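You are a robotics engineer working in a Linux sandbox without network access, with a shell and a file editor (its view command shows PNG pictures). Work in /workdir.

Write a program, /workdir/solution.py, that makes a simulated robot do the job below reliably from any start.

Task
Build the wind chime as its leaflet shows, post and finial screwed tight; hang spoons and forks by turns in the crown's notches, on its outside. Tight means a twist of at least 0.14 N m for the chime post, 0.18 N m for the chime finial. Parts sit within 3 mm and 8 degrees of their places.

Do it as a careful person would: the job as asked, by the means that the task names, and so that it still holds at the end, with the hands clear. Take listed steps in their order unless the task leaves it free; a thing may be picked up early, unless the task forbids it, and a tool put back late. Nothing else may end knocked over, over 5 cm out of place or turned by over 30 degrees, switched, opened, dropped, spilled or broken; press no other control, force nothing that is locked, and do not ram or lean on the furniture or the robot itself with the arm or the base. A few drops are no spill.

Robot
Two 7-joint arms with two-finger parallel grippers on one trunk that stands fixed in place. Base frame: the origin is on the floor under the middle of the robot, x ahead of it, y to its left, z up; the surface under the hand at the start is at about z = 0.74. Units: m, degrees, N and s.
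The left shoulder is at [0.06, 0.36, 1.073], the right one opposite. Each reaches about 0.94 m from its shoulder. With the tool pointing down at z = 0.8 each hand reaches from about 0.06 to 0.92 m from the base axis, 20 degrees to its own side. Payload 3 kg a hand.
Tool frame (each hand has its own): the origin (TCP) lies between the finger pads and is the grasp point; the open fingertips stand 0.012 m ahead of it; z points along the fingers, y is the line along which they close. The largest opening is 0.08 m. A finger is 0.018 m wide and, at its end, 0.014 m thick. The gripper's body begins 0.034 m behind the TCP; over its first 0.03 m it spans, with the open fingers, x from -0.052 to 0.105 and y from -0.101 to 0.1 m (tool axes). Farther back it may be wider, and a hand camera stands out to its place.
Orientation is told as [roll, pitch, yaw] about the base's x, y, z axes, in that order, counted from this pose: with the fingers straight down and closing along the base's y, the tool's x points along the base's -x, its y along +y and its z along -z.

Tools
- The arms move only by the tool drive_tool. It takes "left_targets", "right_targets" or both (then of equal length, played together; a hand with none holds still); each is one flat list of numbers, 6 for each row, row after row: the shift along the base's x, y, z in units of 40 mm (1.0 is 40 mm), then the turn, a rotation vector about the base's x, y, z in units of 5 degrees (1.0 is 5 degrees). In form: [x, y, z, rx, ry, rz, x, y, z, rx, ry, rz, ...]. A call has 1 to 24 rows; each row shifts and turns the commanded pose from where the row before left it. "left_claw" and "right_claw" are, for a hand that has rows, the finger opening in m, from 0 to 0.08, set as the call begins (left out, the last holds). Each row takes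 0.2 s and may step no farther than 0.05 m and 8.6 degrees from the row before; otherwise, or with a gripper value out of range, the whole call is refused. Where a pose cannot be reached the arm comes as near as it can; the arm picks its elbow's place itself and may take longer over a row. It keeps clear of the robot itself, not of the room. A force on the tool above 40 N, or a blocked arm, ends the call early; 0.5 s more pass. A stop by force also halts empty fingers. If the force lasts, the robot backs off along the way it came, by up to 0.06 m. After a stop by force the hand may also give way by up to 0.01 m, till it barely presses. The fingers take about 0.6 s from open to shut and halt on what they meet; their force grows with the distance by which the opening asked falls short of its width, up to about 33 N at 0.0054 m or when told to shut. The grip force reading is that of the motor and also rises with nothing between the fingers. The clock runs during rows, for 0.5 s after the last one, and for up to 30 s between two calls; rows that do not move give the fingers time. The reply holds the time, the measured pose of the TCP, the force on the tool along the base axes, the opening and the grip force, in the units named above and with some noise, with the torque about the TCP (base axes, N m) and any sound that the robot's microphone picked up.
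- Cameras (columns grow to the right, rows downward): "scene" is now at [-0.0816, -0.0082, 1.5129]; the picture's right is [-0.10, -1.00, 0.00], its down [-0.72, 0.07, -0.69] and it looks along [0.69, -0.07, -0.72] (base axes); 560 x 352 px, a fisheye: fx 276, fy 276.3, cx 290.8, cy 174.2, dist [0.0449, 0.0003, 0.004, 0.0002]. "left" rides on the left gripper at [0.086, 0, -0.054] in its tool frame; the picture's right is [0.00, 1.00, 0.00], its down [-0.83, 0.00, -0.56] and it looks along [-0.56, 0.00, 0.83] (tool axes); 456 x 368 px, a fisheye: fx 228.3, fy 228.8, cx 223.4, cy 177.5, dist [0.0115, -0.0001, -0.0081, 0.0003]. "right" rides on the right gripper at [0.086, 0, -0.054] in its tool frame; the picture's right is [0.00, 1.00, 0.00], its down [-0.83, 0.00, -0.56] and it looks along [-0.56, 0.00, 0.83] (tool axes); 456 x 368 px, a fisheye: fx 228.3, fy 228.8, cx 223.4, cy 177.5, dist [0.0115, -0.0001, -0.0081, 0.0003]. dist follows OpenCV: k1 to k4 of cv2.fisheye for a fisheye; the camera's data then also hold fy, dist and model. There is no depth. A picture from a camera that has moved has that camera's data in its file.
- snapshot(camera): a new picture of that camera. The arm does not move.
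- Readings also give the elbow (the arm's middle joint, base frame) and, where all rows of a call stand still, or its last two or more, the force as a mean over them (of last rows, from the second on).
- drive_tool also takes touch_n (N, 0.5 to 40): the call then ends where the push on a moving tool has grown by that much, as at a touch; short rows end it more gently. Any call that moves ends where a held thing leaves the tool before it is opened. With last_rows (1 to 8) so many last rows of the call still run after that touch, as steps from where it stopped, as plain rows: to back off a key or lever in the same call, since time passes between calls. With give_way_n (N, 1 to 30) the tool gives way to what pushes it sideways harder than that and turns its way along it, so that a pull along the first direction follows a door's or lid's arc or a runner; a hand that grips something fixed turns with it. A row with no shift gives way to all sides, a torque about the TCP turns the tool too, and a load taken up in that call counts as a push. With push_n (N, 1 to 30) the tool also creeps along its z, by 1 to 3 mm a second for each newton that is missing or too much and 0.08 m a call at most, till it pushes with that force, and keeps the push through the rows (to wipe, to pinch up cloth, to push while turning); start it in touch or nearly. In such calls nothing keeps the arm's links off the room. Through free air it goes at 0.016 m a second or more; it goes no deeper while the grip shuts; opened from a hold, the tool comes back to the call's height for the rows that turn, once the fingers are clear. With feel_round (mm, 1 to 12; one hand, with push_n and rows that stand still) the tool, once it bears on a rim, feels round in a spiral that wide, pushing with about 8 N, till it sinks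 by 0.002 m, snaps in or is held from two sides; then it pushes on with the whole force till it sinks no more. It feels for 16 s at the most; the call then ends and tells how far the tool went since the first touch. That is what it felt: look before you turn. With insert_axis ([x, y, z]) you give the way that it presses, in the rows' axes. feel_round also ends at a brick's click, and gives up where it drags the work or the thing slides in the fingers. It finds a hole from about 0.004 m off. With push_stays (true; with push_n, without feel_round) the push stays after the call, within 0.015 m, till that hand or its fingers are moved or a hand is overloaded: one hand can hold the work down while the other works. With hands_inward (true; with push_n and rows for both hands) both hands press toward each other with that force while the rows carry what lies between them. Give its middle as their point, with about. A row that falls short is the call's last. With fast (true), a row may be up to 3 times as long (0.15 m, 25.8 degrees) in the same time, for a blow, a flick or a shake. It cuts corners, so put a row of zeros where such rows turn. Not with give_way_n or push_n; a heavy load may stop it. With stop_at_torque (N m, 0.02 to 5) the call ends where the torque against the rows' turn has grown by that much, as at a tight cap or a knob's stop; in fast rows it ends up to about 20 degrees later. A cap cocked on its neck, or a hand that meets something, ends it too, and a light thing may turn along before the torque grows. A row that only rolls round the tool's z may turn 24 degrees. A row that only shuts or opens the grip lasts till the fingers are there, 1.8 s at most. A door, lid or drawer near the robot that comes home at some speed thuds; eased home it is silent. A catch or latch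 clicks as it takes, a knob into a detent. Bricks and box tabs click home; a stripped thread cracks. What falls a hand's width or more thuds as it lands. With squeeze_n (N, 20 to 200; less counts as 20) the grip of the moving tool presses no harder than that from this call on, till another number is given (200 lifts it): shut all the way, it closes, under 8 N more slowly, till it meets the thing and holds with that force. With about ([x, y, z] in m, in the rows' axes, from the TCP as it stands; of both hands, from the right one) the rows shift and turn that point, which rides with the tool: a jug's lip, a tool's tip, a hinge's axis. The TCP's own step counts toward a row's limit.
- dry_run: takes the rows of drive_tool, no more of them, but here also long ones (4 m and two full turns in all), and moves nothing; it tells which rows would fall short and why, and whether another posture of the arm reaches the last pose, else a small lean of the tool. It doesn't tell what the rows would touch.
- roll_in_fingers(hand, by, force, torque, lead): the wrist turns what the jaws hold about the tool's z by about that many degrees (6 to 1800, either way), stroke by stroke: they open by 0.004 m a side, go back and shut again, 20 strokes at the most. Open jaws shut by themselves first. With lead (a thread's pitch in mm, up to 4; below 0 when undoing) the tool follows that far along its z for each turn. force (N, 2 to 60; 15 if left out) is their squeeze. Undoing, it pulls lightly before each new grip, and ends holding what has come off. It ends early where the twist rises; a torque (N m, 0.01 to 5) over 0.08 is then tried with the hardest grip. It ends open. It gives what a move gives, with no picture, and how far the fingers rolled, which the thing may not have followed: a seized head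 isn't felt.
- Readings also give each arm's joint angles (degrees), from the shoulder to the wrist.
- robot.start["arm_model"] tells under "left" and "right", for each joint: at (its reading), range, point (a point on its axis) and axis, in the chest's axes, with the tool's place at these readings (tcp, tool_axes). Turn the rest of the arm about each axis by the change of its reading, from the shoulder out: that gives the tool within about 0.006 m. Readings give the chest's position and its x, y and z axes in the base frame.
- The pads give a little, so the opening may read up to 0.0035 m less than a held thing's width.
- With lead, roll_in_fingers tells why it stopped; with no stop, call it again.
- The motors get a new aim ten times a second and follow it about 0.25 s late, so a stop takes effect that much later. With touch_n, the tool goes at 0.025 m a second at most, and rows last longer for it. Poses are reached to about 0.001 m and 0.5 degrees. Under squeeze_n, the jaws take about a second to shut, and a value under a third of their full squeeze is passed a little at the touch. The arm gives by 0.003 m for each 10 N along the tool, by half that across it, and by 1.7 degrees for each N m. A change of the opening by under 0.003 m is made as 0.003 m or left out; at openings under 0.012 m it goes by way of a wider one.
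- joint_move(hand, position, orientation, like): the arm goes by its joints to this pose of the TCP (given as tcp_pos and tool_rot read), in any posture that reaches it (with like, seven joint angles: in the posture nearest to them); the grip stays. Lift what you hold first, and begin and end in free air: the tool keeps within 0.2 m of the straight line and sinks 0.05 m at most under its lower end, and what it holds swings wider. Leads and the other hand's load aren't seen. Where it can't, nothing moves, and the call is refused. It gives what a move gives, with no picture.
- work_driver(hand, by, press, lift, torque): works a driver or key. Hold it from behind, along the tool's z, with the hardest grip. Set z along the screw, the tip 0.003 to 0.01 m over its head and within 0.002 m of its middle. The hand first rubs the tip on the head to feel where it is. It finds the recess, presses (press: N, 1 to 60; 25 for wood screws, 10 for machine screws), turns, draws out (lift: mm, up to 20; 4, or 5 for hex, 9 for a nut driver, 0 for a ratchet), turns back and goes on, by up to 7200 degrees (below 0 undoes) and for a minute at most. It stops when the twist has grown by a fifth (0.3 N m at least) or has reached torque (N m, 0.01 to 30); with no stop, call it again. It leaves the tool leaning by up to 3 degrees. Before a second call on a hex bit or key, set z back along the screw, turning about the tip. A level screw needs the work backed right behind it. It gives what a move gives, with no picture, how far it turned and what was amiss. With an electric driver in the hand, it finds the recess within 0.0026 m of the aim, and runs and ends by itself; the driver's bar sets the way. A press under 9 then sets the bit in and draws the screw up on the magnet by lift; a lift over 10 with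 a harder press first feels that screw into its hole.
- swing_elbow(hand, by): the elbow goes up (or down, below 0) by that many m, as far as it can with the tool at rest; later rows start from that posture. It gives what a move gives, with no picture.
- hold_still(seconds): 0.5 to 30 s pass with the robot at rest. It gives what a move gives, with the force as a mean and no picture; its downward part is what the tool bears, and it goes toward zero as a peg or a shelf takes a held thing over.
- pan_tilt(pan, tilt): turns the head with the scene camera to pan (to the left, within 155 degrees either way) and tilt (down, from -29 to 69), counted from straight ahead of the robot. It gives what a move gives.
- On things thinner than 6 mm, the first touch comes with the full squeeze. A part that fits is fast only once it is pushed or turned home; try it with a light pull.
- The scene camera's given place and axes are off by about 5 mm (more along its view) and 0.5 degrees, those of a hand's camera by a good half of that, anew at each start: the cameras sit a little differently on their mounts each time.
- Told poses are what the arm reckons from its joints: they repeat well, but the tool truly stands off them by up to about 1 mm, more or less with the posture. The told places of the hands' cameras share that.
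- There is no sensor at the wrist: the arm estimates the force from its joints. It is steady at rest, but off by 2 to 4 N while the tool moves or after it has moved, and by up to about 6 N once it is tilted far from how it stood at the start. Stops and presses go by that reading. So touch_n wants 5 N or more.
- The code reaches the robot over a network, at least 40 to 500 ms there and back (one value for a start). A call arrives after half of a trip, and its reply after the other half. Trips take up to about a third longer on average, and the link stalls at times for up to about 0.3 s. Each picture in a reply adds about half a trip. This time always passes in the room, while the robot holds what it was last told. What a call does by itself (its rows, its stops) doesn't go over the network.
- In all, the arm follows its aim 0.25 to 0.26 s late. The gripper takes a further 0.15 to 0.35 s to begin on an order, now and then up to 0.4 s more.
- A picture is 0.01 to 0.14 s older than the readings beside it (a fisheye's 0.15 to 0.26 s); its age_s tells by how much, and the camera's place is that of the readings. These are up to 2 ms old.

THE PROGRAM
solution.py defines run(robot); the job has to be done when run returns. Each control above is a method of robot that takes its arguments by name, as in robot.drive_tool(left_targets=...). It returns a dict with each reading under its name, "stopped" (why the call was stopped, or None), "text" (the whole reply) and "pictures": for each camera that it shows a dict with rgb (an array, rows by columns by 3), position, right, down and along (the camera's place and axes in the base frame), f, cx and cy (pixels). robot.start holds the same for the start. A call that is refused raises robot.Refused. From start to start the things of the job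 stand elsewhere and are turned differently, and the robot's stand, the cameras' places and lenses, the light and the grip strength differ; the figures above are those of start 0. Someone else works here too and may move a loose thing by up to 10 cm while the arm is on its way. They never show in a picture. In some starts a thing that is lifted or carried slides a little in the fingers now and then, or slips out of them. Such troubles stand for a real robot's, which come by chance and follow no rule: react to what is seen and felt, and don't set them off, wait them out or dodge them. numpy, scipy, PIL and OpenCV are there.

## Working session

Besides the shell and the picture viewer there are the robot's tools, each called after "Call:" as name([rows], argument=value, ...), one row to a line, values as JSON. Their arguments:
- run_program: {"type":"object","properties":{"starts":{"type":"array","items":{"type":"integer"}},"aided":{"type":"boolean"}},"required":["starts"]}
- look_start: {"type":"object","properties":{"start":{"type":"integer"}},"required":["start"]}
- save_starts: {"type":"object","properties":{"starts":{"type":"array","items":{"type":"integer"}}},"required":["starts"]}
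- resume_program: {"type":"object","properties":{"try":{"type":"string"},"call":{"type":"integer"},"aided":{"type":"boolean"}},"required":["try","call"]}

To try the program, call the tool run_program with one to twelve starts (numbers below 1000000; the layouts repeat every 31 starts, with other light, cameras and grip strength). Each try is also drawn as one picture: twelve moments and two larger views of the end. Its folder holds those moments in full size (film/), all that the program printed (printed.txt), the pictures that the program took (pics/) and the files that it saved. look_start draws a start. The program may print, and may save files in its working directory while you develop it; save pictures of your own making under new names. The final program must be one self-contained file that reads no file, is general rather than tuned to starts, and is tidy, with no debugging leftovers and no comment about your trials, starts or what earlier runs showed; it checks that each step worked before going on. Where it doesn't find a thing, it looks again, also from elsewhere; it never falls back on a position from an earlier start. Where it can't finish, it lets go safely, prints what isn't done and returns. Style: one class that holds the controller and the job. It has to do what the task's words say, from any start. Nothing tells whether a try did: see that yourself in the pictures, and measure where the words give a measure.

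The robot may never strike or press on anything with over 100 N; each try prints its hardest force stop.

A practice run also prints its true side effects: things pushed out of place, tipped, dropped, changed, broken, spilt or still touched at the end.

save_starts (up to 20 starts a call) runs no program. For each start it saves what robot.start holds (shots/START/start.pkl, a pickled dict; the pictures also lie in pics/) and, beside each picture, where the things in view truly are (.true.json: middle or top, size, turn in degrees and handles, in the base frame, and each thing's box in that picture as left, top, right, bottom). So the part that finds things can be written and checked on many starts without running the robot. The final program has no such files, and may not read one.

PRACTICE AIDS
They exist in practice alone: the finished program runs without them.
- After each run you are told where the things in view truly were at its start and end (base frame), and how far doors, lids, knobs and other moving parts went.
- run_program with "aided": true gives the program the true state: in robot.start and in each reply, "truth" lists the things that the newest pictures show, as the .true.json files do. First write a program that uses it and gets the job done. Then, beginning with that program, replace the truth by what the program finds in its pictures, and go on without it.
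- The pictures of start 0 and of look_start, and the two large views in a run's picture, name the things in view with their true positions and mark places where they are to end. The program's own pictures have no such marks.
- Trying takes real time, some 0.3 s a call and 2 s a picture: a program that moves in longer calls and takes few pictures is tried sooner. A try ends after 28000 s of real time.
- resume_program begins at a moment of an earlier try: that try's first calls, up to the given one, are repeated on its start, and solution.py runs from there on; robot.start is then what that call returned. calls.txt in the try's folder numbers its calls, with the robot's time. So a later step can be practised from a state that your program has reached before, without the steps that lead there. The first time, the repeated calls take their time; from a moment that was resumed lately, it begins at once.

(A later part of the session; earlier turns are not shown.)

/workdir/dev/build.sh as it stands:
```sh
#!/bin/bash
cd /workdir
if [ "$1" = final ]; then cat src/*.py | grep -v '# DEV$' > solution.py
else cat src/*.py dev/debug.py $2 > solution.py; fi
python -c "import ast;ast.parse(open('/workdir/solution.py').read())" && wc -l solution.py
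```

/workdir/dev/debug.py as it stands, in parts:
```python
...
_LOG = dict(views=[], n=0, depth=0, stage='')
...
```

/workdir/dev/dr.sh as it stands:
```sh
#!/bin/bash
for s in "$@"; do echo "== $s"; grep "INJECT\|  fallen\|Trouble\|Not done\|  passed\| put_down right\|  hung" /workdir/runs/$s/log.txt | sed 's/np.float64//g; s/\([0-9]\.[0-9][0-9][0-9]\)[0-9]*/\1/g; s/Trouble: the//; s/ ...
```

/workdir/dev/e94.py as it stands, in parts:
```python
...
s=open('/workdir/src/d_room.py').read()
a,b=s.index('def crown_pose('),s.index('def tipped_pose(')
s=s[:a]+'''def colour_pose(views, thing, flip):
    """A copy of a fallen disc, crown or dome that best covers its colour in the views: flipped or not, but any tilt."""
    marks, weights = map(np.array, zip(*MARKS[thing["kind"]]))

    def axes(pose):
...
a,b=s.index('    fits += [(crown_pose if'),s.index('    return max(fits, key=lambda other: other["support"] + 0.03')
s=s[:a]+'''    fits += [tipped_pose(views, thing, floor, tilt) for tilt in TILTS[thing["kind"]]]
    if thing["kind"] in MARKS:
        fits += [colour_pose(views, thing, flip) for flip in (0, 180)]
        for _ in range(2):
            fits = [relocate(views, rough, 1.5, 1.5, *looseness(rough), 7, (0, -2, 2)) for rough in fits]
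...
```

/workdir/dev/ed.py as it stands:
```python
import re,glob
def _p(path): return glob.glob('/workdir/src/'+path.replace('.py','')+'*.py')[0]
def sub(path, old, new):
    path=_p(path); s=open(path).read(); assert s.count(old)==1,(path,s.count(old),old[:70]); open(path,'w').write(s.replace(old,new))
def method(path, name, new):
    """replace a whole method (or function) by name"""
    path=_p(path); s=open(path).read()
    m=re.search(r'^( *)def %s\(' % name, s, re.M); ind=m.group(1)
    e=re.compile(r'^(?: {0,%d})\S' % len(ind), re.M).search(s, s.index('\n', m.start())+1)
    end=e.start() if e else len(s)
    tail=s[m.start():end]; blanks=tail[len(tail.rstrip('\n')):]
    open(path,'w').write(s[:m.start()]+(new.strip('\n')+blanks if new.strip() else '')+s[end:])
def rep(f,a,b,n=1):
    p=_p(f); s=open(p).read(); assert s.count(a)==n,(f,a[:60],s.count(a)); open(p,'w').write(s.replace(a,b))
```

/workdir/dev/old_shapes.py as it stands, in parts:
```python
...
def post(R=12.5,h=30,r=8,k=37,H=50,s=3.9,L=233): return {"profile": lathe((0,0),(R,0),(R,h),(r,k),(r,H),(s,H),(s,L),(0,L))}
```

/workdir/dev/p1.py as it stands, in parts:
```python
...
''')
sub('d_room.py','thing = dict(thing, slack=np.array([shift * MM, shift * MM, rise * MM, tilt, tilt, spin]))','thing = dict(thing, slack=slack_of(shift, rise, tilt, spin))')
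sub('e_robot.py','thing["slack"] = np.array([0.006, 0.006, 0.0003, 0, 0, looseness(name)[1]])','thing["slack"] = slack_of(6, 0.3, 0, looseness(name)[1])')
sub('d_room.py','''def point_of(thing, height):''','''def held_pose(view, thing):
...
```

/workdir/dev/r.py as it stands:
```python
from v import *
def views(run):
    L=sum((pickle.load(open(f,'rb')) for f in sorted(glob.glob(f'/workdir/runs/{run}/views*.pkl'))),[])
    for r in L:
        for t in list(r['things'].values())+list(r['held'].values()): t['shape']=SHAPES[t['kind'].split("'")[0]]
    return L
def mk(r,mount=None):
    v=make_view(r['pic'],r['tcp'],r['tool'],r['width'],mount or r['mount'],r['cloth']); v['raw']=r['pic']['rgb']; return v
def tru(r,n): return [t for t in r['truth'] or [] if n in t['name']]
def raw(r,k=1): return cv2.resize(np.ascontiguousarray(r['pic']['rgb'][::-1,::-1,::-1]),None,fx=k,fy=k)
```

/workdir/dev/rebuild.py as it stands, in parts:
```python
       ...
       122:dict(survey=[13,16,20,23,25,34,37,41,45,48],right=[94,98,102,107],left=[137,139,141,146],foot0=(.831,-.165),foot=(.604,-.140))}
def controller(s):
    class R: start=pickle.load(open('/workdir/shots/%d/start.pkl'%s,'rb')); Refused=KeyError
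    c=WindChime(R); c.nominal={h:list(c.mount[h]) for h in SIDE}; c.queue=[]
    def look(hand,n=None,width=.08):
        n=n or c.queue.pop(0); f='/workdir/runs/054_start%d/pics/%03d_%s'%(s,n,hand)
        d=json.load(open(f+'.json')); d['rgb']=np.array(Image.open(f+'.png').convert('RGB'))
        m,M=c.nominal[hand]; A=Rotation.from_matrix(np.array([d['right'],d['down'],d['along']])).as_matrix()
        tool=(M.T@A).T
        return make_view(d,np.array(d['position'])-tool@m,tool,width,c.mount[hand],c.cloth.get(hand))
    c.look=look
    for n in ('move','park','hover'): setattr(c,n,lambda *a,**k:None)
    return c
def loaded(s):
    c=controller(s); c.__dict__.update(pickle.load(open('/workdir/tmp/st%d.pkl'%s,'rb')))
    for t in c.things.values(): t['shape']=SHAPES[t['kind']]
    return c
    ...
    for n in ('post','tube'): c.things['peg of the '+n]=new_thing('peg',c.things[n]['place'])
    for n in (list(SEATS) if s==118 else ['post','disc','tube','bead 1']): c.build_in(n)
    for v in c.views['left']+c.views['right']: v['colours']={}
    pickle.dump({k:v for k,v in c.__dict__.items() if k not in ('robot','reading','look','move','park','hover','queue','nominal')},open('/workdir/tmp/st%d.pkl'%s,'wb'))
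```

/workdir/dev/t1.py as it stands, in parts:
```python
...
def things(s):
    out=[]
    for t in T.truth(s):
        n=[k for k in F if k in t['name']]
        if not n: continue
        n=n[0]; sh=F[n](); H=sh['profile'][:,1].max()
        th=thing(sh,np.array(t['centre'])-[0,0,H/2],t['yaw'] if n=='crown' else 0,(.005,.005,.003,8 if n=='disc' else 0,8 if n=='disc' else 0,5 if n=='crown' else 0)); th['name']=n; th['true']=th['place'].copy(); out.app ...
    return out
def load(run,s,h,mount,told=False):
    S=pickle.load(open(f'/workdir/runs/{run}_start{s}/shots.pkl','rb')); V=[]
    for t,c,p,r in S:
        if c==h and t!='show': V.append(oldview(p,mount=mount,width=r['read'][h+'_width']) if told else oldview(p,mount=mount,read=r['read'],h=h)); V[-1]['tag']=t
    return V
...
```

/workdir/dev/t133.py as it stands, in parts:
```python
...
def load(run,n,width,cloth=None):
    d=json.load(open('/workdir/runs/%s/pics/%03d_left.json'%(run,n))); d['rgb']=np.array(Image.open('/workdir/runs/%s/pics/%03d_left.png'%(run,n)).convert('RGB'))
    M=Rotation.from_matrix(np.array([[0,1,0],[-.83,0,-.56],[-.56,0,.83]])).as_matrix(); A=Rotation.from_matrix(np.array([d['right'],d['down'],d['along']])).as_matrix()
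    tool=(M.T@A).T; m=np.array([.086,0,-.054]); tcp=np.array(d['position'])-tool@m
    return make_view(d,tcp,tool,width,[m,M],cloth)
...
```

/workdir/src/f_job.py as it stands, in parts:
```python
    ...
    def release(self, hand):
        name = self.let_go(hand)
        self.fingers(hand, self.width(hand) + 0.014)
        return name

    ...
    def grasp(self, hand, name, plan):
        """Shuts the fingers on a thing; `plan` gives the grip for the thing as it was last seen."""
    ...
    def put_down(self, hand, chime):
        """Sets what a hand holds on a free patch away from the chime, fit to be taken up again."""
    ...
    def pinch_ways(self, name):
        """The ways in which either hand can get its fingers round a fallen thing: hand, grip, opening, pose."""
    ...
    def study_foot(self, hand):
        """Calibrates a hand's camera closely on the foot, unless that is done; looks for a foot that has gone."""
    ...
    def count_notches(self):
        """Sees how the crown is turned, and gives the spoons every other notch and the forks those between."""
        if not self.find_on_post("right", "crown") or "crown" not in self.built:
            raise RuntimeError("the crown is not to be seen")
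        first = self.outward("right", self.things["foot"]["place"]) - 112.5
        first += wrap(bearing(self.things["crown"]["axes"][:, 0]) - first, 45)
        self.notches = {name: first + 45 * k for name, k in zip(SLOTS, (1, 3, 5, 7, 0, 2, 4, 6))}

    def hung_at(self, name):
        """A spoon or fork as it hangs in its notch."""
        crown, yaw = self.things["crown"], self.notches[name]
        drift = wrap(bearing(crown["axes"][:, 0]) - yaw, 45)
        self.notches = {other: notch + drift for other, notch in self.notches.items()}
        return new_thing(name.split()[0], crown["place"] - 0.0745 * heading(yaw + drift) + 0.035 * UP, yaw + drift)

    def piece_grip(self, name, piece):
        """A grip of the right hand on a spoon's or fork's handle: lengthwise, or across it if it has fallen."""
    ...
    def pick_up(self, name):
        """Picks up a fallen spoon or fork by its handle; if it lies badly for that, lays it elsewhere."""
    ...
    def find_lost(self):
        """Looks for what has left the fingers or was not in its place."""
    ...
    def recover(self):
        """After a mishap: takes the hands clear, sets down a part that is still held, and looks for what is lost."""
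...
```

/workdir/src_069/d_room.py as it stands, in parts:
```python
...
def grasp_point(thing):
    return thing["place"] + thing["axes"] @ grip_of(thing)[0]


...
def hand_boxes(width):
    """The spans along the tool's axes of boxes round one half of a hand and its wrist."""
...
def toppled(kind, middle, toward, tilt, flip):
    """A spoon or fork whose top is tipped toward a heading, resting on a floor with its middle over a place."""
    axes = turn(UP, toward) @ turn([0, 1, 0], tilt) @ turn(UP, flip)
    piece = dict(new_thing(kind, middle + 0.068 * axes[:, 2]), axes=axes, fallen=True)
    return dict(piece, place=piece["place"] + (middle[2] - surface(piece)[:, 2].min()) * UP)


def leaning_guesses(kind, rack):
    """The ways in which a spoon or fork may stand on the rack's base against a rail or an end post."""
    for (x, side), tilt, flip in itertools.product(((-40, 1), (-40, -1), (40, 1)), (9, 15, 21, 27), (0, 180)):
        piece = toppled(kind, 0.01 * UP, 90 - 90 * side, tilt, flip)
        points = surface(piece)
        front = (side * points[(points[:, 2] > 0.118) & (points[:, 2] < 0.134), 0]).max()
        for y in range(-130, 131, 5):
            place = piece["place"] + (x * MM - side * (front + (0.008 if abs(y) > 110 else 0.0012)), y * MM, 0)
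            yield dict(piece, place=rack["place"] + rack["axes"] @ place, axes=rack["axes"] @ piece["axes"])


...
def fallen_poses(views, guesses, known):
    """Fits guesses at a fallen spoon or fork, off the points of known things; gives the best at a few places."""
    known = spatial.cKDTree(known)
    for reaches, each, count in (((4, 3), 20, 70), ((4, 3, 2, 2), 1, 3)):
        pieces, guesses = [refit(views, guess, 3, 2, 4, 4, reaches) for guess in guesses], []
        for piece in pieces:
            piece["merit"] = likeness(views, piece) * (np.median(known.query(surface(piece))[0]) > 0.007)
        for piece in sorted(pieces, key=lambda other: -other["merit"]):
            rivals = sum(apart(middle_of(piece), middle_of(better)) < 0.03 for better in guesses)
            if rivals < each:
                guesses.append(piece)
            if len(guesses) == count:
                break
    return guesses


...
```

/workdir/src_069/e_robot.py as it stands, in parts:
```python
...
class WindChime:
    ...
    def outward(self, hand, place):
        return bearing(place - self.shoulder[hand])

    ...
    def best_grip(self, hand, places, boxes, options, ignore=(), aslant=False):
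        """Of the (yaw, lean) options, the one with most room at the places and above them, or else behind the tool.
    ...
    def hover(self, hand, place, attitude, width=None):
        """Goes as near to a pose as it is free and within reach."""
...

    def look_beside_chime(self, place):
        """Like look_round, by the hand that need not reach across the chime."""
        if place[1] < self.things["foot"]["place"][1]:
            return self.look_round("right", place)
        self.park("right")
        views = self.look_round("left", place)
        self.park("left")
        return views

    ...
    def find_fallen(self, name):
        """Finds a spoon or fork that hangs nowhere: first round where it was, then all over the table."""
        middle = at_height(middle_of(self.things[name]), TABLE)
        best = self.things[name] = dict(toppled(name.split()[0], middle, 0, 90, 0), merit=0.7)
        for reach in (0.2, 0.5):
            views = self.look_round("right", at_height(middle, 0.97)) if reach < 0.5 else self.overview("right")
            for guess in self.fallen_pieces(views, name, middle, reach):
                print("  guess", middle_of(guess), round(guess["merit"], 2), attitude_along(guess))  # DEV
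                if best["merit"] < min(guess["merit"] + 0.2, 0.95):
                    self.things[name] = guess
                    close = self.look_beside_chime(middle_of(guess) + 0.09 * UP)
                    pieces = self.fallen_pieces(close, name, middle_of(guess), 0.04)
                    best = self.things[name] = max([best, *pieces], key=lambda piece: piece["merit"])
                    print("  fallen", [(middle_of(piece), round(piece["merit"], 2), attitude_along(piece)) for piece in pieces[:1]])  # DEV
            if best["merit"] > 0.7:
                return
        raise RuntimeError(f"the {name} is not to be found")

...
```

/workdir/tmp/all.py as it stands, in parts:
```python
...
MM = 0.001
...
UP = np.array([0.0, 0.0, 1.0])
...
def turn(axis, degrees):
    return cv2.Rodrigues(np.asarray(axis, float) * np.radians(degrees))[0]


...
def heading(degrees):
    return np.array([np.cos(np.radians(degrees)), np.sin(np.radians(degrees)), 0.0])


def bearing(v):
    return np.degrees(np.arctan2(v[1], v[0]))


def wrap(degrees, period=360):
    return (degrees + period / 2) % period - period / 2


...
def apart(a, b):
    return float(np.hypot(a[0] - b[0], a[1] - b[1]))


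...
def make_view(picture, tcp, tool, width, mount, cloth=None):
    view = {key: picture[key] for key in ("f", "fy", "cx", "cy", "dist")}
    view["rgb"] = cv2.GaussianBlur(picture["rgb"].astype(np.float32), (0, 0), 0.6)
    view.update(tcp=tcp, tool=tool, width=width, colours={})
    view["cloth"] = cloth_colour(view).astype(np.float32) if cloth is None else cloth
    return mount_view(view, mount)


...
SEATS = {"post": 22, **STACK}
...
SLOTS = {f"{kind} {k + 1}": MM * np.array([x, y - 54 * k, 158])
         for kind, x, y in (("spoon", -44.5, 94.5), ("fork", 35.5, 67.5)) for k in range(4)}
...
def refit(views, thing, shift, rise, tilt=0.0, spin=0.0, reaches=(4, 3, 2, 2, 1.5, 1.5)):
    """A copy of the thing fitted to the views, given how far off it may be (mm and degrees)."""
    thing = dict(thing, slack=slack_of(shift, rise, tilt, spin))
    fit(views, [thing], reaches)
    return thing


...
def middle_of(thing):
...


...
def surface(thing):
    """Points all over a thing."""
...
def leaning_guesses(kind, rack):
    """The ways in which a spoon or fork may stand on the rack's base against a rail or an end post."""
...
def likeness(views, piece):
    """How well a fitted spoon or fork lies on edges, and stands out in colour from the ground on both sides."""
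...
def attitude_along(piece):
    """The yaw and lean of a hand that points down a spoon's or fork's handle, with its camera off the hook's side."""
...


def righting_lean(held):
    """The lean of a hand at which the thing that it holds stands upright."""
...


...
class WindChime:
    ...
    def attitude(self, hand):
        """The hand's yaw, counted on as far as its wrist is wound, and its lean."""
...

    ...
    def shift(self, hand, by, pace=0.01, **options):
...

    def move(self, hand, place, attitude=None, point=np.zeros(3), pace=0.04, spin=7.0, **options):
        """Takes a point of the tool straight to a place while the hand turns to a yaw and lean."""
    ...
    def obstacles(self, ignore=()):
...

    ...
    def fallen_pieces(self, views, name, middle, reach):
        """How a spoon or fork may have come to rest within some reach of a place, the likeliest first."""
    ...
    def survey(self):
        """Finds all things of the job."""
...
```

Call:
run_program(starts=[130,131,132,133,134])

```text
start 130: the program ran to its end; ended at 2860 s after 1333 calls; force stops 0; side effects: none; picture: runs/069_start130/film.png
truly, at the start (base frame, m): chime foot middle [0.772, -0.114, 0.757], turned 113.0 degrees; clapper disc middle [0.594, 0.221, 0.756], turned -23.0 degrees; copper tube middle [0.775, 0.215, 0.783], turned -90.0 degrees; chime bead middle [0.645, 0.321, 0.75], turned -67.0 degrees; copper crown middle [0.8, 0.09, 0.757], turned -90.0 degrees; chime bead middle [0.681, 0.142, 0.758], turned -108.0 degrees; chime dome middle [0.67, 0.065, 0.761], turned -90.0 degrees; chime spoon middle [0.675, -0.307, 0.831], turned -64.0 degrees; chime fork middle [0.759, -0.298, 0.831], turned -64.0 degrees; chime spoon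 middle [0.698, -0.356, 0.831], turned -64.0 degrees; chime fork middle [0.783, -0.347, 0.831], turned -64.0 degrees; chime spoon middle [0.722, -0.405, 0.831], turned -64.0 degrees; chime fork middle [0.806, -0.396, 0.831], turned -64.0 degrees; chime spoon middle [0.745, -0.454, 0.831], turned -64.0 degrees; chime fork middle [0.829, -0.444, 0.831], turned -64.0 degrees; chime post middle [0.845, 0.215, 0.864], turned -90.0 degrees
truly, at the end (base frame, m): chime foot middle [0.602, -0.081, 0.757], turned 95.0 degrees; clapper disc middle [0.603, -0.081, 0.82], turned -47.0 degrees; copper tube middle [0.602, -0.081, 0.863], turned 161.0 degrees; chime bead middle [0.603, -0.081, 0.946], turned -103.0 degrees; copper crown middle [0.603, -0.081, 0.927], turned -109.0 degrees; chime bead middle [0.602, -0.081, 0.908], turned -99.0 degrees; chime dome middle [0.603, -0.081, 0.969], turned -64.0 degrees; chime spoon middle [0.537, -0.059, 0.884], turned -108.0 degrees; chime fork middle [0.572, -0.019, 0.884], turned -153.0 degrees; chime spoon middle [0.58, -0.147, 0.884], turned -19.0 degrees; chime fork middle [0.539, -0.112, 0.884], turned -64.0 degrees; chime spoon middle [0.669, -0.103, 0.884], turned 73.0 degrees; chime fork middle [0.634, -0.144, 0.884], turned 26.0 degrees; chime spoon middle [0.625, -0.015, 0.884], turned 162.0 degrees; chime fork middle [0.722, -0.266, 0.816], turned -59.0 degrees; chime post middle [0.602, -0.081, 0.878], turned -128.0 degrees
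Trouble: the fork 4 slipped out of the fingers
Trouble: the fork 4 is not to be found
Trouble: the fork 4 is not to be found
Trouble: the fork 4 is not to be found
Trouble: the fork 4 is not to be found
Trouble: the fork 4 is not to be found
Trouble: the fork 4 is not to be found
Not done: hang fork 4, put back the rack, take the hand clear

start 131: the program ran to its end; ended at 1614 s after 833 calls; force stops 0; side effects: none; picture: runs/069_start131/film.png
truly, at the start (base frame, m): chime foot middle [0.757, -0.097, 0.757], turned 97.0 degrees; clapper disc middle [0.635, 0.278, 0.756], turned 57.0 degrees; copper tube middle [0.775, 0.265, 0.783], turned -90.0 degrees; chime bead middle [0.718, 0.265, 0.758], turned -90.0 degrees; copper crown middle [0.8, 0.14, 0.757], turned -90.0 degrees; chime bead middle [0.564, 0.18, 0.75], turned 32.0 degrees; chime dome middle [0.67, 0.115, 0.761], turned -90.0 degrees; chime spoon middle [0.667, -0.238, 0.831], turned -83.0 degrees; chime fork middle [0.75, -0.255, 0.831], turned -83.0 degrees; chime spoon middle [0.674, -0.291, 0.831], turned -83.0 degrees; chime fork middle [0.757, -0.309, 0.831], turned -83.0 degrees; chime spoon middle [0.68, -0.345, 0.831], turned -83.0 degrees; chime fork middle [0.763, -0.363, 0.831], turned -83.0 degrees; chime spoon middle [0.687, -0.398, 0.831], turned -83.0 degrees; chime fork middle [0.77, -0.416, 0.831], turned -83.0 degrees; chime post middle [0.845, 0.265, 0.864], turned -90.0 degrees
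truly, at the end (base frame, m): chime foot middle [0.605, -0.03, 0.757], turned 46.0 degrees; clapper disc middle [0.606, -0.029, 0.82], turned 32.0 degrees; copper tube middle [0.606, -0.03, 0.863], turned -179.0 degrees; chime bead middle [0.605, -0.03, 0.946], turned -71.0 degrees; copper crown middle [0.605, -0.03, 0.927], turned -104.0 degrees; chime bead middle [0.605, -0.03, 0.908], turned 2.0 degrees; chime dome middle [0.605, -0.03, 0.969], turned -106.0 degrees; chime spoon middle [0.536, -0.013, 0.884], turned -105.0 degrees; chime fork middle [0.569, 0.03, 0.884], turned -149.0 degrees; chime spoon middle [0.587, -0.098, 0.884], turned -14.0 degrees; chime fork middle [0.545, -0.066, 0.884], turned -59.0 degrees; chime spoon middle [0.673, -0.047, 0.884], turned 76.0 degrees; chime fork middle [0.642, -0.089, 0.884], turned 31.0 degrees; chime spoon middle [0.622, 0.038, 0.884], turned 165.0 degrees; chime fork middle [0.665, 0.007, 0.884], turned 120.0 degrees; chime post middle [0.605, -0.03, 0.878], turned -167.0 degrees

start 132: the program ran to its end; ended at 2883 s after 1211 calls; force stops 0; side effects: none; picture: runs/069_start132/film.png
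truly, at the start (base frame, m): chime foot middle [0.771, -0.024, 0.757], turned -60.0 degrees; clapper disc middle [0.592, 0.292, 0.756], turned 14.0 degrees; copper tube middle [0.775, 0.315, 0.783], turned -90.0 degrees; chime bead middle [0.688, 0.401, 0.75], turned 133.0 degrees; copper crown middle [0.8, 0.19, 0.757], turned -90.0 degrees; chime bead middle [0.618, 0.428, 0.75], turned 60.0 degrees; chime dome middle [0.67, 0.165, 0.761], turned -90.0 degrees; chime spoon middle [0.733, -0.225, 0.831], turned -109.0 degrees; chime fork middle [0.799, -0.277, 0.831], turned -109.0 degrees; chime spoon middle [0.715, -0.276, 0.831], turned -109.0 degrees; chime fork middle [0.782, -0.328, 0.831], turned -109.0 degrees; chime spoon middle [0.698, -0.327, 0.831], turned -109.0 degrees; chime fork middle [0.764, -0.379, 0.831], turned -109.0 degrees; chime spoon middle [0.68, -0.378, 0.831], turned -109.0 degrees; chime fork middle [0.746, -0.43, 0.831], turned -109.0 degrees; chime post middle [0.845, 0.315, 0.864], turned -90.0 degrees
truly, at the end (base frame, m): chime foot middle [0.607, -0.002, 0.757], turned -72.0 degrees; clapper disc middle [0.608, -0.002, 0.82], turned 3.0 degrees; copper tube middle [0.608, -0.003, 0.863], turned -174.0 degrees; chime bead middle [0.608, -0.002, 0.908], turned 132.0 degrees; copper crown middle [0.608, -0.002, 0.927], turned -103.0 degrees; chime bead middle [0.608, -0.002, 0.946], turned 17.0 degrees; chime dome middle [0.608, -0.002, 0.969], turned -149.0 degrees; chime spoon middle [0.539, 0.014, 0.884], turned -103.0 degrees; chime fork middle [0.799, -0.277, 0.831], turned -109.0 degrees; chime spoon middle [0.591, -0.07, 0.884], turned -13.0 degrees; chime fork middle [0.781, -0.328, 0.831], turned -109.0 degrees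; chime spoon middle [0.692, -0.295, 0.815], turned -109.0 degrees; chime fork middle [0.764, -0.379, 0.831], turned -109.0 degrees; chime spoon middle [0.68, -0.378, 0.831], turned -109.0 degrees; chime fork middle [0.746, -0.43, 0.831], turned -109.0 degrees; chime post middle [0.607, -0.002, 0.878], turned -132.0 degrees
Trouble: the spoon 3 slipped out of the fingers
Trouble: the spoon 3 is not to be found
Trouble: the spoon 3 is not to be found
Trouble: the spoon 3 is not to be found
Trouble: the spoon 3 is not to be found
Trouble: the spoon 3 is not to be found
Trouble: the spoon 3 is not to be found
Not done: hang spoon 3, hang spoon 4, hang fork 1, hang fork 2, hang fork 3, hang fork 4, put back the rack, take the hand clear

start 133: the program ran to its end; ended at 1704 s after 813 calls; force stops 0; side effects: none; picture: runs/069_start133/film.png
truly, at the start (base frame, m): chime foot middle [0.712, -0.096, 0.757], turned -179.0 degrees; clapper disc middle [0.581, 0.291, 0.756], turned 46.0 degrees; copper tube middle [0.775, 0.265, 0.783], turned -90.0 degrees; chime bead middle [0.69, 0.344, 0.75], turned -158.0 degrees; copper crown middle [0.8, 0.14, 0.757], turned -90.0 degrees; chime bead middle [0.582, 0.19, 0.758], turned -122.0 degrees; chime dome middle [0.67, 0.115, 0.761], turned -90.0 degrees; chime spoon middle [0.69, -0.239, 0.831], turned -112.0 degrees; chime fork middle [0.753, -0.295, 0.831], turned -112.0 degrees; chime spoon middle [0.669, -0.289, 0.831], turned -112.0 degrees; chime fork middle [0.733, -0.345, 0.831], turned -112.0 degrees; chime spoon middle [0.649, -0.339, 0.831], turned -112.0 degrees; chime fork middle [0.713, -0.395, 0.831], turned -112.0 degrees; chime spoon middle [0.629, -0.389, 0.831],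 turned -112.0 degrees; chime fork middle [0.693, -0.445, 0.831], turned -112.0 degrees; chime post middle [0.845, 0.265, 0.864], turned -90.0 degrees
truly, at the end (base frame, m): chime foot middle [0.632, -0.031, 0.757], turned 166.0 degrees; clapper disc middle [0.632, -0.031, 0.82], turned -87.0 degrees; copper tube middle [0.632, -0.032, 0.863], turned -177.0 degrees; chime bead middle [0.632, -0.031, 0.908], turned -122.0 degrees; copper crown middle [0.632, -0.031, 0.927], turned -103.0 degrees; chime bead middle [0.631, -0.032, 0.946], turned -86.0 degrees; chime dome middle [0.631, -0.031, 0.969], turned -34.0 degrees; chime spoon middle [0.594, 0.028, 0.884], turned -148.0 degrees; chime fork middle [0.647, 0.037, 0.884], turned 167.0 degrees; chime spoon middle [0.573, -0.068, 0.884], turned -58.0 degrees; chime fork middle [0.564, -0.015, 0.884], turned -103.0 degrees; chime spoon middle [0.668, -0.089, 0.884], turned 32.0 degrees; chime fork middle [0.617, -0.099, 0.884], turned -13.0 degrees; chime spoon middle [0.691, 0.007, 0.884], turned 121.0 degrees; chime fork middle [0.7, -0.046, 0.884], turned 77.0 degrees; chime post middle [0.632, -0.031, 0.878], turned -127.0 degrees

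start 134: the program ran to its end; ended at 1878 s after 855 calls; force stops 0; side effects: none; picture: runs/069_start134/film.png
truly, at the start (base frame, m): chime foot middle [0.761, -0.163, 0.757], turned -170.0 degrees; clapper disc middle [0.66, 0.146, 0.756], turned -139.0 degrees; copper tube middle [0.825, 0.165, 0.783], turned -90.0 degrees; chime bead middle [0.768, 0.165, 0.758], turned -90.0 degrees; copper crown middle [0.85, 0.04, 0.757], turned -90.0 degrees; chime bead middle [0.738, 0.245, 0.75], turned -52.0 degrees; chime dome middle [0.72, 0.015, 0.761], turned -90.0 degrees; chime spoon middle [0.748, -0.343, 0.831], turned -117.0 degrees; chime fork middle [0.806, -0.405, 0.831], turned -117.0 degrees; chime spoon middle [0.723, -0.391, 0.831], turned -117.0 degrees; chime fork middle [0.781, -0.453, 0.831], turned -117.0 degrees; chime spoon middle [0.698, -0.439, 0.831], turned -117.0 degrees; chime fork middle [0.756, -0.501, 0.831], turned -117.0 degrees; chime spoon middle [0.673, -0.487, 0.831], turned -117.0 degrees; chime fork middle [0.731, -0.549, 0.831], turned -117.0 degrees; chime post middle [0.895, 0.165, 0.864], turned -90.0 degrees
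truly, at the end (base frame, m): chime foot middle [0.648, -0.125, 0.757], turned -173.0 degrees; clapper disc middle [0.649, -0.125, 0.82], turned 133.0 degrees; copper tube middle [0.648, -0.125, 0.863], turned 177.0 degrees; chime bead middle [0.649, -0.125, 0.908], turned -70.0 degrees; copper crown middle [0.648, -0.125, 0.927], turned -110.0 degrees; chime bead middle [0.648, -0.125, 0.946], turned -27.0 degrees; chime dome middle [0.648, -0.125, 0.969], turned -68.0 degrees; chime spoon middle [0.619, -0.062, 0.884], turned -155.0 degrees; chime fork middle [0.672, -0.059, 0.884], turned 160.0 degrees; chime spoon middle [0.586, -0.154, 0.884], turned -65.0 degrees; chime fork middle [0.583, -0.102, 0.884], turned -110.0 degrees; chime spoon middle [0.678, -0.188, 0.884], turned 26.0 degrees; chime fork middle [0.625, -0.191, 0.884], turned -19.0 degrees; chime spoon middle [0.712, -0.095, 0.884], turned 115.0 degrees; chime fork middle [0.715, -0.148, 0.884], turned 70.0 degrees; chime post middle [0.648, -0.125, 0.878], turned -120.0 degrees
Trouble: the post does not go down its thread
```

```bash
cd /workdir; for s in 130 132; do python - <<E
import json,glob,os
R='runs/069_start$s'
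calls=[l.split() for l in open(R+'/calls.txt') if 'snapshot' in l]
pics=sorted(glob.glob(R+'/pics/*.png'),key=lambda f:int(os.path.basename(f).split('_')[0]))[3:]
out=[]
for c,f in zip(calls,pics):
    d=json.load(open(f[:-4]+'.json')); b=os.path.basename(f)
    out.append((int(c[0]),b.split('_')[0]+b.split('_')[1][0],d['position']))
lo={130:760,132:600}[$s]
print(*['%d:%s(%.2f %.2f %.2f)'%(a,b,*p) for a,b,p in out if lo<a<lo+135])
E
done
```

```text
763:820r(0.45 -0.16 1.03) 769:826r(0.72 -0.43 1.02) 771:828r(0.72 -0.44 0.98) 773:830r(0.72 -0.44 0.95) 788:845r(0.66 -0.26 1.03) 790:847r(0.68 -0.24 1.02) 791:848r(0.68 -0.24 1.02) 800:858r(0.68 -0.23 1.03) 803:861r(0.75 -0.48 1.02) 805:863r(0.74 -0.48 0.98) 807:865r(0.75 -0.48 0.95) 826:884r(0.76 -0.00 1.04) 830:888r(0.73 -0.49 0.99) 833:891r(0.76 -0.29 1.02) 835:893r(0.66 -0.30 1.02) 837:895r(0.65 -0.21 1.03) 841:900r(0.77 -0.31 0.97) 843:902r(0.68 -0.32 0.96) 845:904r(0.67 -0.22 0.97) 849:908r(0.74 -0.39 0.93) 852:911r(0.64 -0.38 0.96) 855:914r(0.65 -0.29 0.95) 860:919r(0.76 -0.50 0.96) 862:921r(0.67 -0.48 0.96) 864:923r(0.69 -0.39 0.96) 870:929r(0.39 -0.40 1.05) 873:932r(0.58 -0.36 1.12) 876:935r(0.39 -0.20 1.05) 879:939r(0.77 -0.31 0.96) 881:941r(0.67 -0.32 0.96) 883:943r(0.67 -0.22 0.96) 889:949l(0.74 0.06 0.99) 892:952l(0.66 0.10 1.03)
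601:659r(0.56 -0.18 1.02) 602:660r(0.56 -0.18 1.02) 611:669r(0.57 -0.17 1.03) 617:675r(0.61 -0.30 1.02) 619:677r(0.61 -0.30 0.98) 621:679r(0.61 -0.30 0.94) 640:699r(0.78 -0.04 1.04) 644:703r(0.60 -0.29 1.04) 647:706r(0.74 -0.32 1.02) 649:708r(0.64 -0.32 1.02) 651:710r(0.64 -0.23 1.02) 655:714r(0.73 -0.34 0.96) 657:716r(0.64 -0.34 0.96) 661:720r(0.64 -0.25 0.96) 666:725r(0.80 -0.52 0.96) 669:729r(0.71 -0.50 0.98) 672:732r(0.73 -0.39 0.96) 676:736r(0.79 -0.43 0.99) 679:739r(0.70 -0.42 0.97) 682:742r(0.71 -0.32 0.99) 688:748r(0.39 -0.40 1.05) 691:751r(0.59 -0.36 1.13) 694:754r(0.39 -0.20 1.06) 697:757r(0.73 -0.34 0.96) 699:759r(0.64 -0.34 0.96) 703:764r(0.64 -0.25 0.96) 708:769r(0.82 -0.25 0.96) 710:771r(0.73 -0.27 0.96) 714:775r(0.72 -0.17 0.96) 719:780r(0.87 -0.24 0.92) 723:784r(0.77 -0.26 0.92) 726:787r(0.76 -0.16 0.98) 733:794r(0.78 -0.04 1.04)
```

```bash
cd /workdir; python - <<'E'
import cv2,numpy as np,glob
L=[]
for run,ns in (('069_start130',(900,902,904)),('069_start132',(714,716,720))):
  for n in ns:
    f=glob.glob('/workdir/runs/%s/pics/%03d_*.png'%(run,n))[0]
    im=np.ascontiguousarray(cv2.imread(f)[::-1,::-1]); cv2.putText(im,str(n),(5,20),0,0.7,(0,255,255),2); L.append(im)
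cv2.imwrite('/workdir/tmp/a.png',np.vstack([np.hstack(L[i:i+3]) for i in range(0,len(L),3)]))
E
for s in 130 132; do ls runs/069_start$s/pics | grep png | sort -n | head -26 | sed 's/_right.png/r/; s/_left.png/l/' | tr '\n' ' '; echo; done; ls shots | tr '\n' ' ' | cut -c1-300; cat dev/v.py | head -12 | cut -c1-200; sed -n '/^def hues/,/^def streak/p' src/b_see.py
```

```text
000l 000r 000_scene.png 013l 016l 020l 023l 025l 033r 036r 040r 044r 046r 055l 058l 060l 064l 066l 068l 090r 093r 095r 100r 103r 105r 108r 
000l 000r 000_scene.png 013l 017l 021l 024l 027l 035r 039r 042r 046r 049r 057l 060l 065l 069l 071l 073l 101r 103r 106r 110r 114r 116r 118r 
0 1 10 11 118 12 122 13 14 15 16 17 18 19 2 20 21 22 23 24 25 26 27 28 29 3 30 4 5 6 7 8 9 
import sys,pickle,glob
sys.path.insert(0,'/workdir/dev')
import tools as T
_src=''.join(open(f).read() for f in sorted(glob.glob('/workdir/src/*.py'))); open('/workdir/tmp/all.py','w').write(_src); exec(compile(_src,'/workdir/tmp/all.py','exec'))
np.set_printoptions(precision=4,suppress=True,linewidth=200)
CAMERA_PLACE = np.array([0.0864, 0.0, -0.0545])
CAMERA_AXES = np.array([[0, 1, 0], [-0.8272, 0, -0.5619], [-0.5619, 0, 0.8272]])
def nominal(): return [CAMERA_PLACE.copy(),CAMERA_AXES.copy()]
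def oldview(p,width=0.08,mount=None,read=None,h=None):
    if read: tcp=np.array(read[h+'_tcp_pos']); R=T.rpy(*read[h+'_tool_rot']); width=read[h+'_width']
    else:
        R=Rotation.from_matrix(np.array([p['right'],p['down'],p['along']]).T@CAMERA_AXES).as_matrix(); tcp=p['position']-R@CAMERA_PLACE
def hues(view, points):
    """The colours at points, in a measure that makes little of shade."""
    logs = np.log(sample(view["rgb"], project(view, points)) + 8)
    return logs - 0.6 * logs.mean(-1, keepdims=True)


def stands_out(middle, one, other):
    """How much a colour differs from those on both sides of it, from 0 to 1."""
    to_one, to_other, across = (np.linalg.norm(step, axis=-1) for step in (middle - one, middle - other, one - other))
    return np.clip((np.minimum(to_one, to_other) - across / 2) / 0.15, 0, 1)


def streak_candidates(views, grid, count):
```

View /workdir/tmp/a.png

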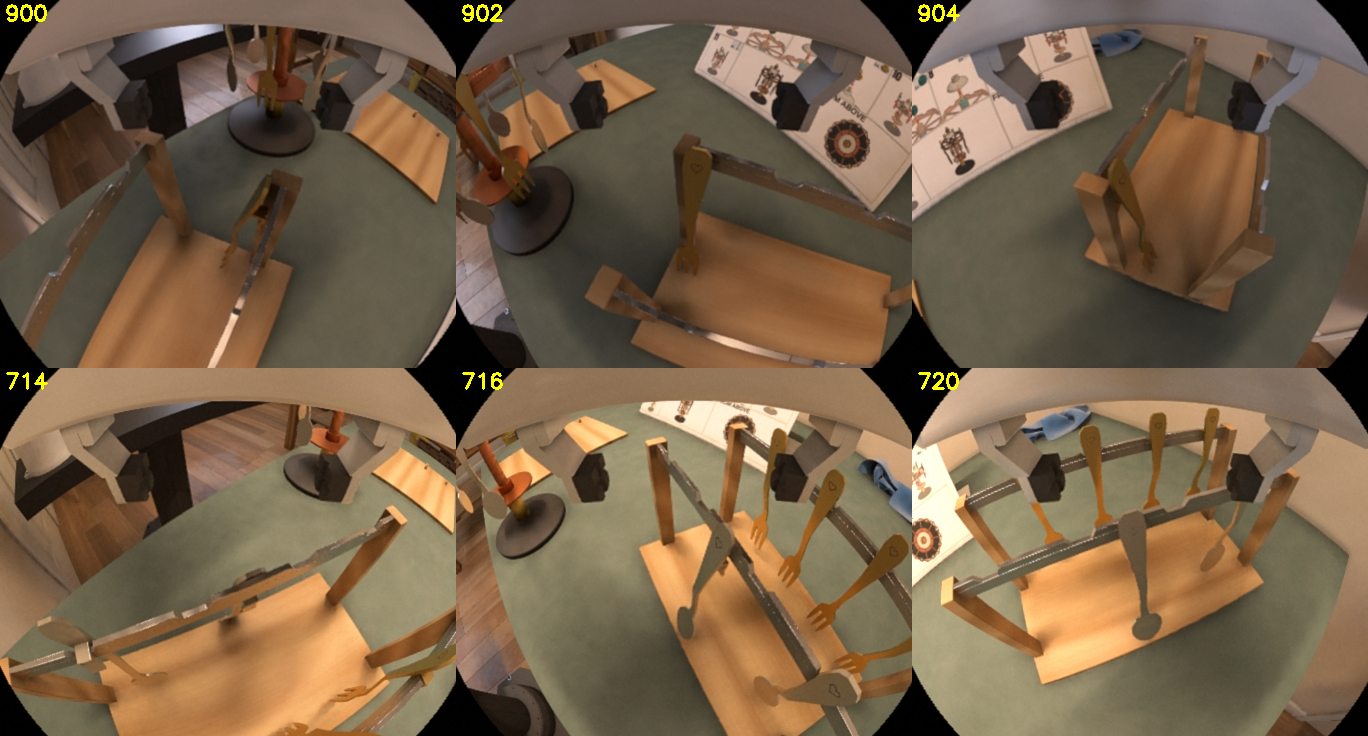

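Call:
save_starts(starts=[130,132])

```text
shots/130: start.pkl, pics/000_scene.true.json, pics/000_right.true.json, pics/000_left.true.json
shots/132: start.pkl, pics/000_scene.true.json, pics/000_right.true.json, pics/000_left.true.json
```

```bash
cd /workdir; for s in 130 132; do ls runs/069_start$s/pics | grep png | sort -n | sed -n '27,36p' | sed 's/_right.png/r/; s/_left.png/l/' | tr '\n' ' '; echo; done
cd dev; python - <<'E'
import re,glob,os
s=open('rebuild.py').read()
def lefts(n):
    L=sorted(int(os.path.basename(f).split('_')[0]) for f in glob.glob('/workdir/runs/069_start%d/pics/*_left.png'%n)); return [k for k in L if k>110][:4]
s=s.replace("def controller(s):","CASES[130]=dict(survey=[13,16,20,23,25,33,36,40,44,46],right=[90,93,95,100],left=%s,foot=(.602,-.081),hung=7)\nCASES[132]=dict(survey=[13,17,21,24,27,35,39,42,46,49],right=[101,103,106,110],left=%s,foot=(.607,-.002),hung=2)\ndef controller(s):"%(lefts(130),lefts(132)))
s=s.replace("'/workdir/runs/054_start%d/pics/%03d_%s'%(s,n,hand)","'/workdir/runs/%s_start%d/pics/%03d_%s'%('054' if s<125 else '069',s,n,hand)")
s=s.replace("list(SEATS) if s==118","list(SEATS) if s!=122")
s=s.replace("    for v in c.views['left']","""    if 'hung' in C:
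        c.things['crown']['axes']=turn(UP,{130:-109,132:-103}[s]); c.find_on_post=lambda *a:True; c.count_notches(); del c.find_on_post
        for n in list(SLOTS)[:C['hung']]: c.things[n]=c.hung_at(n); c.racked.discard(n); c.built.append(n)
        c.racked.discard(list(SLOTS)[C['hung']])
    for v in c.views['left']""")
open('rebuild.py','w').write(s)
E
(python rebuild.py 130 | cut -c1-60 & python rebuild.py 132 | cut -c1-60; wait)
cat > t90.py <<'E'
from rebuild import *
for s,name,ns,true in((130,'fork 4',(900,902,904),(.722,-.266,.816)),(132,'spoon 3',(714,716,720),(.692,-.295,.815))):
    c=loaded(s); V=[c.look('right',n) for n in ns]; r=c.things['rack']; print(s,'rack',r['place'],bearing(r['axes'][:,0]),'true in rack',(true-r['place'])@r['axes'])
    known=spatial.cKDTree(c.obstacles([name]))
    for p in c.fallen_pieces(V,name,np.array(true),0.04): print('  ',middle_of(p),np.round(attitude_along(p)),'merit %.2f sup %.2f like %.2f known %.4f'%(p['merit'],p['support'],likeness(V,p),np.median(known.query(surface(p))[0])))
    G=[g for g in leaning_guesses(name.split()[0],r) if apart(middle_of(g),true)<.03]
    P=sorted([refit(V,refit(V,g,3,2,4,4,(4,3)),3,2,4,4,(4,3,2,2)) for g in G],key=lambda p:-likeness(V,p))
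    for p in P[:3]: print('  L',middle_of(p),np.round(attitude_along(p)),'sup %.2f like %.2f known %.4f'%(p['support'],likeness(V,p),np.median(known.query(surface(p))[0])),[round(refit([v],p,.01,.01,reaches=(2,))['support'],2) for v in V],[round(likeness([v],dict(p,support=0)),2) for v in V])
E
python t90.py | sed 's/np.float64//g; s/np.float32//g'
```

```text
118r 125l 128l 130l 135l 142l 144l 146l 154l 157l 
126r 134l 136l 138l 143l 150l 152l 154l 163l 166l 
True True {'board': [0.729, 0.131, 0.74], 'crown': [0.799, 0
True True {'board': [0.73, 0.229, 0.74], 'crown': [0.8, 0.18
130 rack [ 0.7515 -0.3761  0.7405] 25.422243356975624 true in rack [0.0206 0.1121 0.0755]
   [ 0.7186 -0.266   0.8181] [ 25. -16.] merit 0.64 sup 0.30 like 0.64 known 0.0125
   [ 0.7575 -0.3013  0.7678] [-59. -80.] merit 0.45 sup 0.25 like 0.45 known 0.0383
   [ 0.6804 -0.3053  0.7503] [-68.  84.] merit 0.44 sup 0.20 like 0.44 known 0.0282
  L [ 0.7186 -0.266   0.8181] [ 25. -16.] sup 0.30 like 0.64 known 0.0125 [0.29, 0.37, 0.24] [(0.12), (0.43), (0.34)]
  L [ 0.7232 -0.2624  0.8154] [-152.    8.] sup 0.26 like 0.51 known 0.0110 [0.26, 0.31, 0.24] [(0.13), (0.27), (0.22)]
  L [ 0.7194 -0.2698  0.8166] [ 29. -20.] sup 0.27 like 0.49 known 0.0150 [0.3, 0.18, 0.32] [(0.07), (0.18), (0.32)]
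132 rack [ 0.7385 -0.3278  0.7405] -19.497120784594568 true in rack [-0.0548  0.0154  0.0745]
   [ 0.6948 -0.2977  0.8146] [-204.    9.] merit 0.66 sup 0.39 like 0.66 known 0.0195
   [ 0.655  -0.33    0.7432] [68. 84.] merit 0.55 sup 0.35 like 0.55 known 0.0070
   [ 0.7274 -0.3352  0.8091] [-15.  27.] merit 0.38 sup 0.31 like 0.38 known 0.0275
  L [ 0.6948 -0.2977  0.8146] [-204.    9.] sup 0.39 like 0.66 known 0.0195 [0.32, 0.35, 0.54] [(0.12), (0.13), (0.42)]
  L [ 0.6844 -0.2922  0.8181] [-20. -21.] sup 0.37 like 0.63 known 0.0202 [0.36, 0.26, 0.51] [(0.07), (0.17), (0.41)]
  L [ 0.6901 -0.2963  0.819 ] [-22. -16.] sup 0.30 like 0.62 known 0.0203 [0.31, 0.19, 0.45] [(0.19), (0.16), (0.45)]
```

```bash
cd /workdir/dev; python - <<'E'
from ed import rep
rep('d_room.py','''    """The ways in which a spoon or fork may stand on the rack's base against a rail or an end post."""
    for (x, side), tilt, flip in itertools.product(((-40, 1), (-40, -1), (40, 1)), (9, 15, 21, 27), (0, 180)):
        piece = toppled(kind, 0.01 * UP, 90 - 90 * side, tilt, flip)
''','''    """How a spoon or fork may stand on the rack's base against a rail or an end post; it tends to face as it hung."""
    for (x, side), tilt, flip in itertools.product(((-40, 1), (-40, -1), (40, 1)), (9, 15, 21, 27), (0, 180)):
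        piece = toppled(kind, 0.01 * UP, 90 - 90 * side, tilt, flip)
        piece["bonus"] = 0.1 * (piece["axes"][0, 0] > 0)
''')
rep('d_room.py','''            piece["merit"] = likeness(views, piece) * (np.median(known.query(surface(piece))[0]) > 0.007)
''','''            clear = np.median(known.query(surface(piece))[0]) > 0.007
            piece["merit"] = clear * (likeness(views, piece) + piece.get("bonus", 0))
''')
rep('e_robot.py','''    def look_beside_chime(self, place):
        """Like look_round, by the hand that need not reach across the chime."""
        if place[1] < self.things["foot"]["place"][1]:
''','''    def look_at_piece(self, piece):
        """Close views of a fallen spoon or fork: from its open side if it leans, and never across the chime."""
        place, views = middle_of(piece) + 0.09 * UP, []
        if piece["axes"][2, 2] > 0.8:
            middle = self.outward("right", place) + 45
            for aside in (-30, 0, 30):
                yaw = middle + np.clip(wrap(bearing(piece["axes"][:, 2]) - middle) + aside, -160, 160)
                self.hover("right", piece["place"] + 0.03 * UP - 0.015 * heading(yaw), (yaw, 0), 0.08)
                views.append(self.look("right"))
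            return views
        if place[1] < self.things["foot"]["place"][1]:
''')
rep('e_robot.py','''                    close = self.look_beside_chime(middle_of(guess) + 0.09 * UP)
                    pieces = self.fallen_pieces(close, name, middle_of(guess), 0.04)
''','''                    pieces = self.fallen_pieces(self.look_at_piece(guess), name, middle_of(guess), 0.04)
''')
rep('e_robot.py','''middle, 0, 90, 0), merit=0.7)
        for reach in (0.2, 0.5):
''','''middle, 0, 90, 0), merit=0.6)
        for reach, least in ((0.2, 0.7), (0.5, 0.6)):
''')
rep('e_robot.py','''            if best["merit"] > 0.7:
                return
''','''            if best["merit"] > least:
                return
''')
E
cat > t91.py <<'E'
from rebuild import *
import time
for s,name,ns,true in((130,'fork 4',(900,902,904),(.722,-.266,.816)),(132,'spoon 3',(714,716,720),(.692,-.295,.815))):
    c=loaded(s); V=[c.look('right',n) for n in ns]; r=c.things['rack']
    p=c.fallen_pieces(V,name,np.array(true),0.04)[0]; c.things[name]=p
    print(s,middle_of(p),np.round(attitude_along(p)),'merit %.2f'%p['merit'],'top in rack',(p['place']-r['place'])@r['axes'])
    print('  grip',c.piece_grip(name,p)); t=time.time()
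    print('  pinch',[(h,g[0],round(o,3),np.round(a)) for h,g,o,pl,a in itertools.islice(c.pinch_ways(name),2)],round(time.time()-t))
    yaw,lean=attitude_along(p); options=[(yaw+180*k,l) for k in range(-1,4) for l in range(-40,25,8)]
    for op in (0.03,0.024):
      print('  ',op,[(z,x,np.round(g[0]).tolist()) for z in (3,0,-3,-6) for x in (0,-4) if (g:=c.best_grip('right',[grasp_point(p)+MM*p['axes']@(x,0,z)],hand_boxes(op),options,[name]))])
E
timeout 200 python t91.py | sed 's/np.float64//g; s/np.float32//g; s/array//g'
```

```text
130 [ 0.7186 -0.266   0.8181] [ 25. -16.] merit 0.74 top in rack [0.0358 0.1143 0.1431]
  grip None
  pinch [('right', ([ 0.   ,  0.   , -0.016]), (0.055), ([-25.,   0.])), ('right', ([ 0.   ,  0.   , -0.016]), (0.071), ([ 85., -12.]))] 7
   0.03 []
   0.024 []
132 [ 0.6844 -0.2922  0.8181] [-20. -21.] merit 0.73 top in rack [-0.0388  0.0137  0.1412]
  grip None
  pinch [('right', ([ 0.   ,  0.   , -0.045]), (0.02), ([160., -42.])), ('right', ([ 0.004,  0.   , -0.07 ]), (0.017), ([160., -42.]))] 1
   0.03 []
   0.024 []
```

```bash
cd /workdir; cat runs/05[014]_start*/printed.txt runs/06[59]_start*/printed.txt | grep "slipped" | sed 's/ [0-9]//' | sort | uniq -c; cat > dev/x13.py <<'E'
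def _script(c):
    c.survey(); c.study_foot('right'); h = 'right'
    odd = int(c.things['rack']['place'][1] * 1e4) % 2
    for name, y in (('spoon 1', 0.075 if odd else 0.105), ('fork 1', 0.112 if odd else 0.05)):
        rack = c.things['rack']; c.grasp(h, name, lambda p: c.piece_grip(name, p)); c.racked.discard(name)
        yaw = c.attitude(h)[0]
        c.shift(h, 0.016 * UP, pace=0.004); c.shift(h, -0.018 * heading(yaw), pace=0.005)
        x = (-0.04 if 'spoon' in name else 0.04) - (0.022 if y > 0.08 else 0.016)
        att = (yaw, righting_lean(c.held[h]) - (10 if 'fork' in name else 8))
        for z in (0.175, 0.158 if y > 0.08 else 0.149): c.move(h, rack['place'] + rack['axes'] @ (x, y, z), att, c.held[h]['place'])
        c.release(h); c.shift(h, 0.05 * UP)
        c.things[name]['laid'] = True; c.lost.append((h, name)); n0 = _LOG['n']; ok = False
        for again in range(3):
            try:
                c.recover() if again else c.find_lost()
                p = c.things[name]; print('Trouble? found', name, middle_of(p).round(3), np.round(attitude_along(p)), round(p['merit'], 2))
                c.pick_up(name); ok = True; break
            except (RuntimeError, ValueError, LookupError, c.robot.Refused) as e:
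                print('Trouble:', e)
                if not isinstance(e, RuntimeError): print(_tb.format_exc())
                if _LOG['n'] - n0 > 130: break
        print('Trouble? result', name, ok, 'held' if h in c.held else middle_of(c.things[name]).round(3), _LOG['n'] - n0)
        c.lost.clear()
        if h in c.held: c.put_down(h, c.things['foot']['place']); c.lost.clear()
        c.recover()
E
dev/build.sh dev dev/x13.py
```

```text
      1 Trouble: the crown slipped out of the fingers
      1 Trouble: the disc slipped out of the fingers
      1 Trouble: the dome slipped out of the fingers
      1 Trouble: the finial slipped out of the fingers
      3 Trouble: the fork slipped out of the fingers
      9 Trouble: the spoon slipped out of the fingers
2507 solution.py
```

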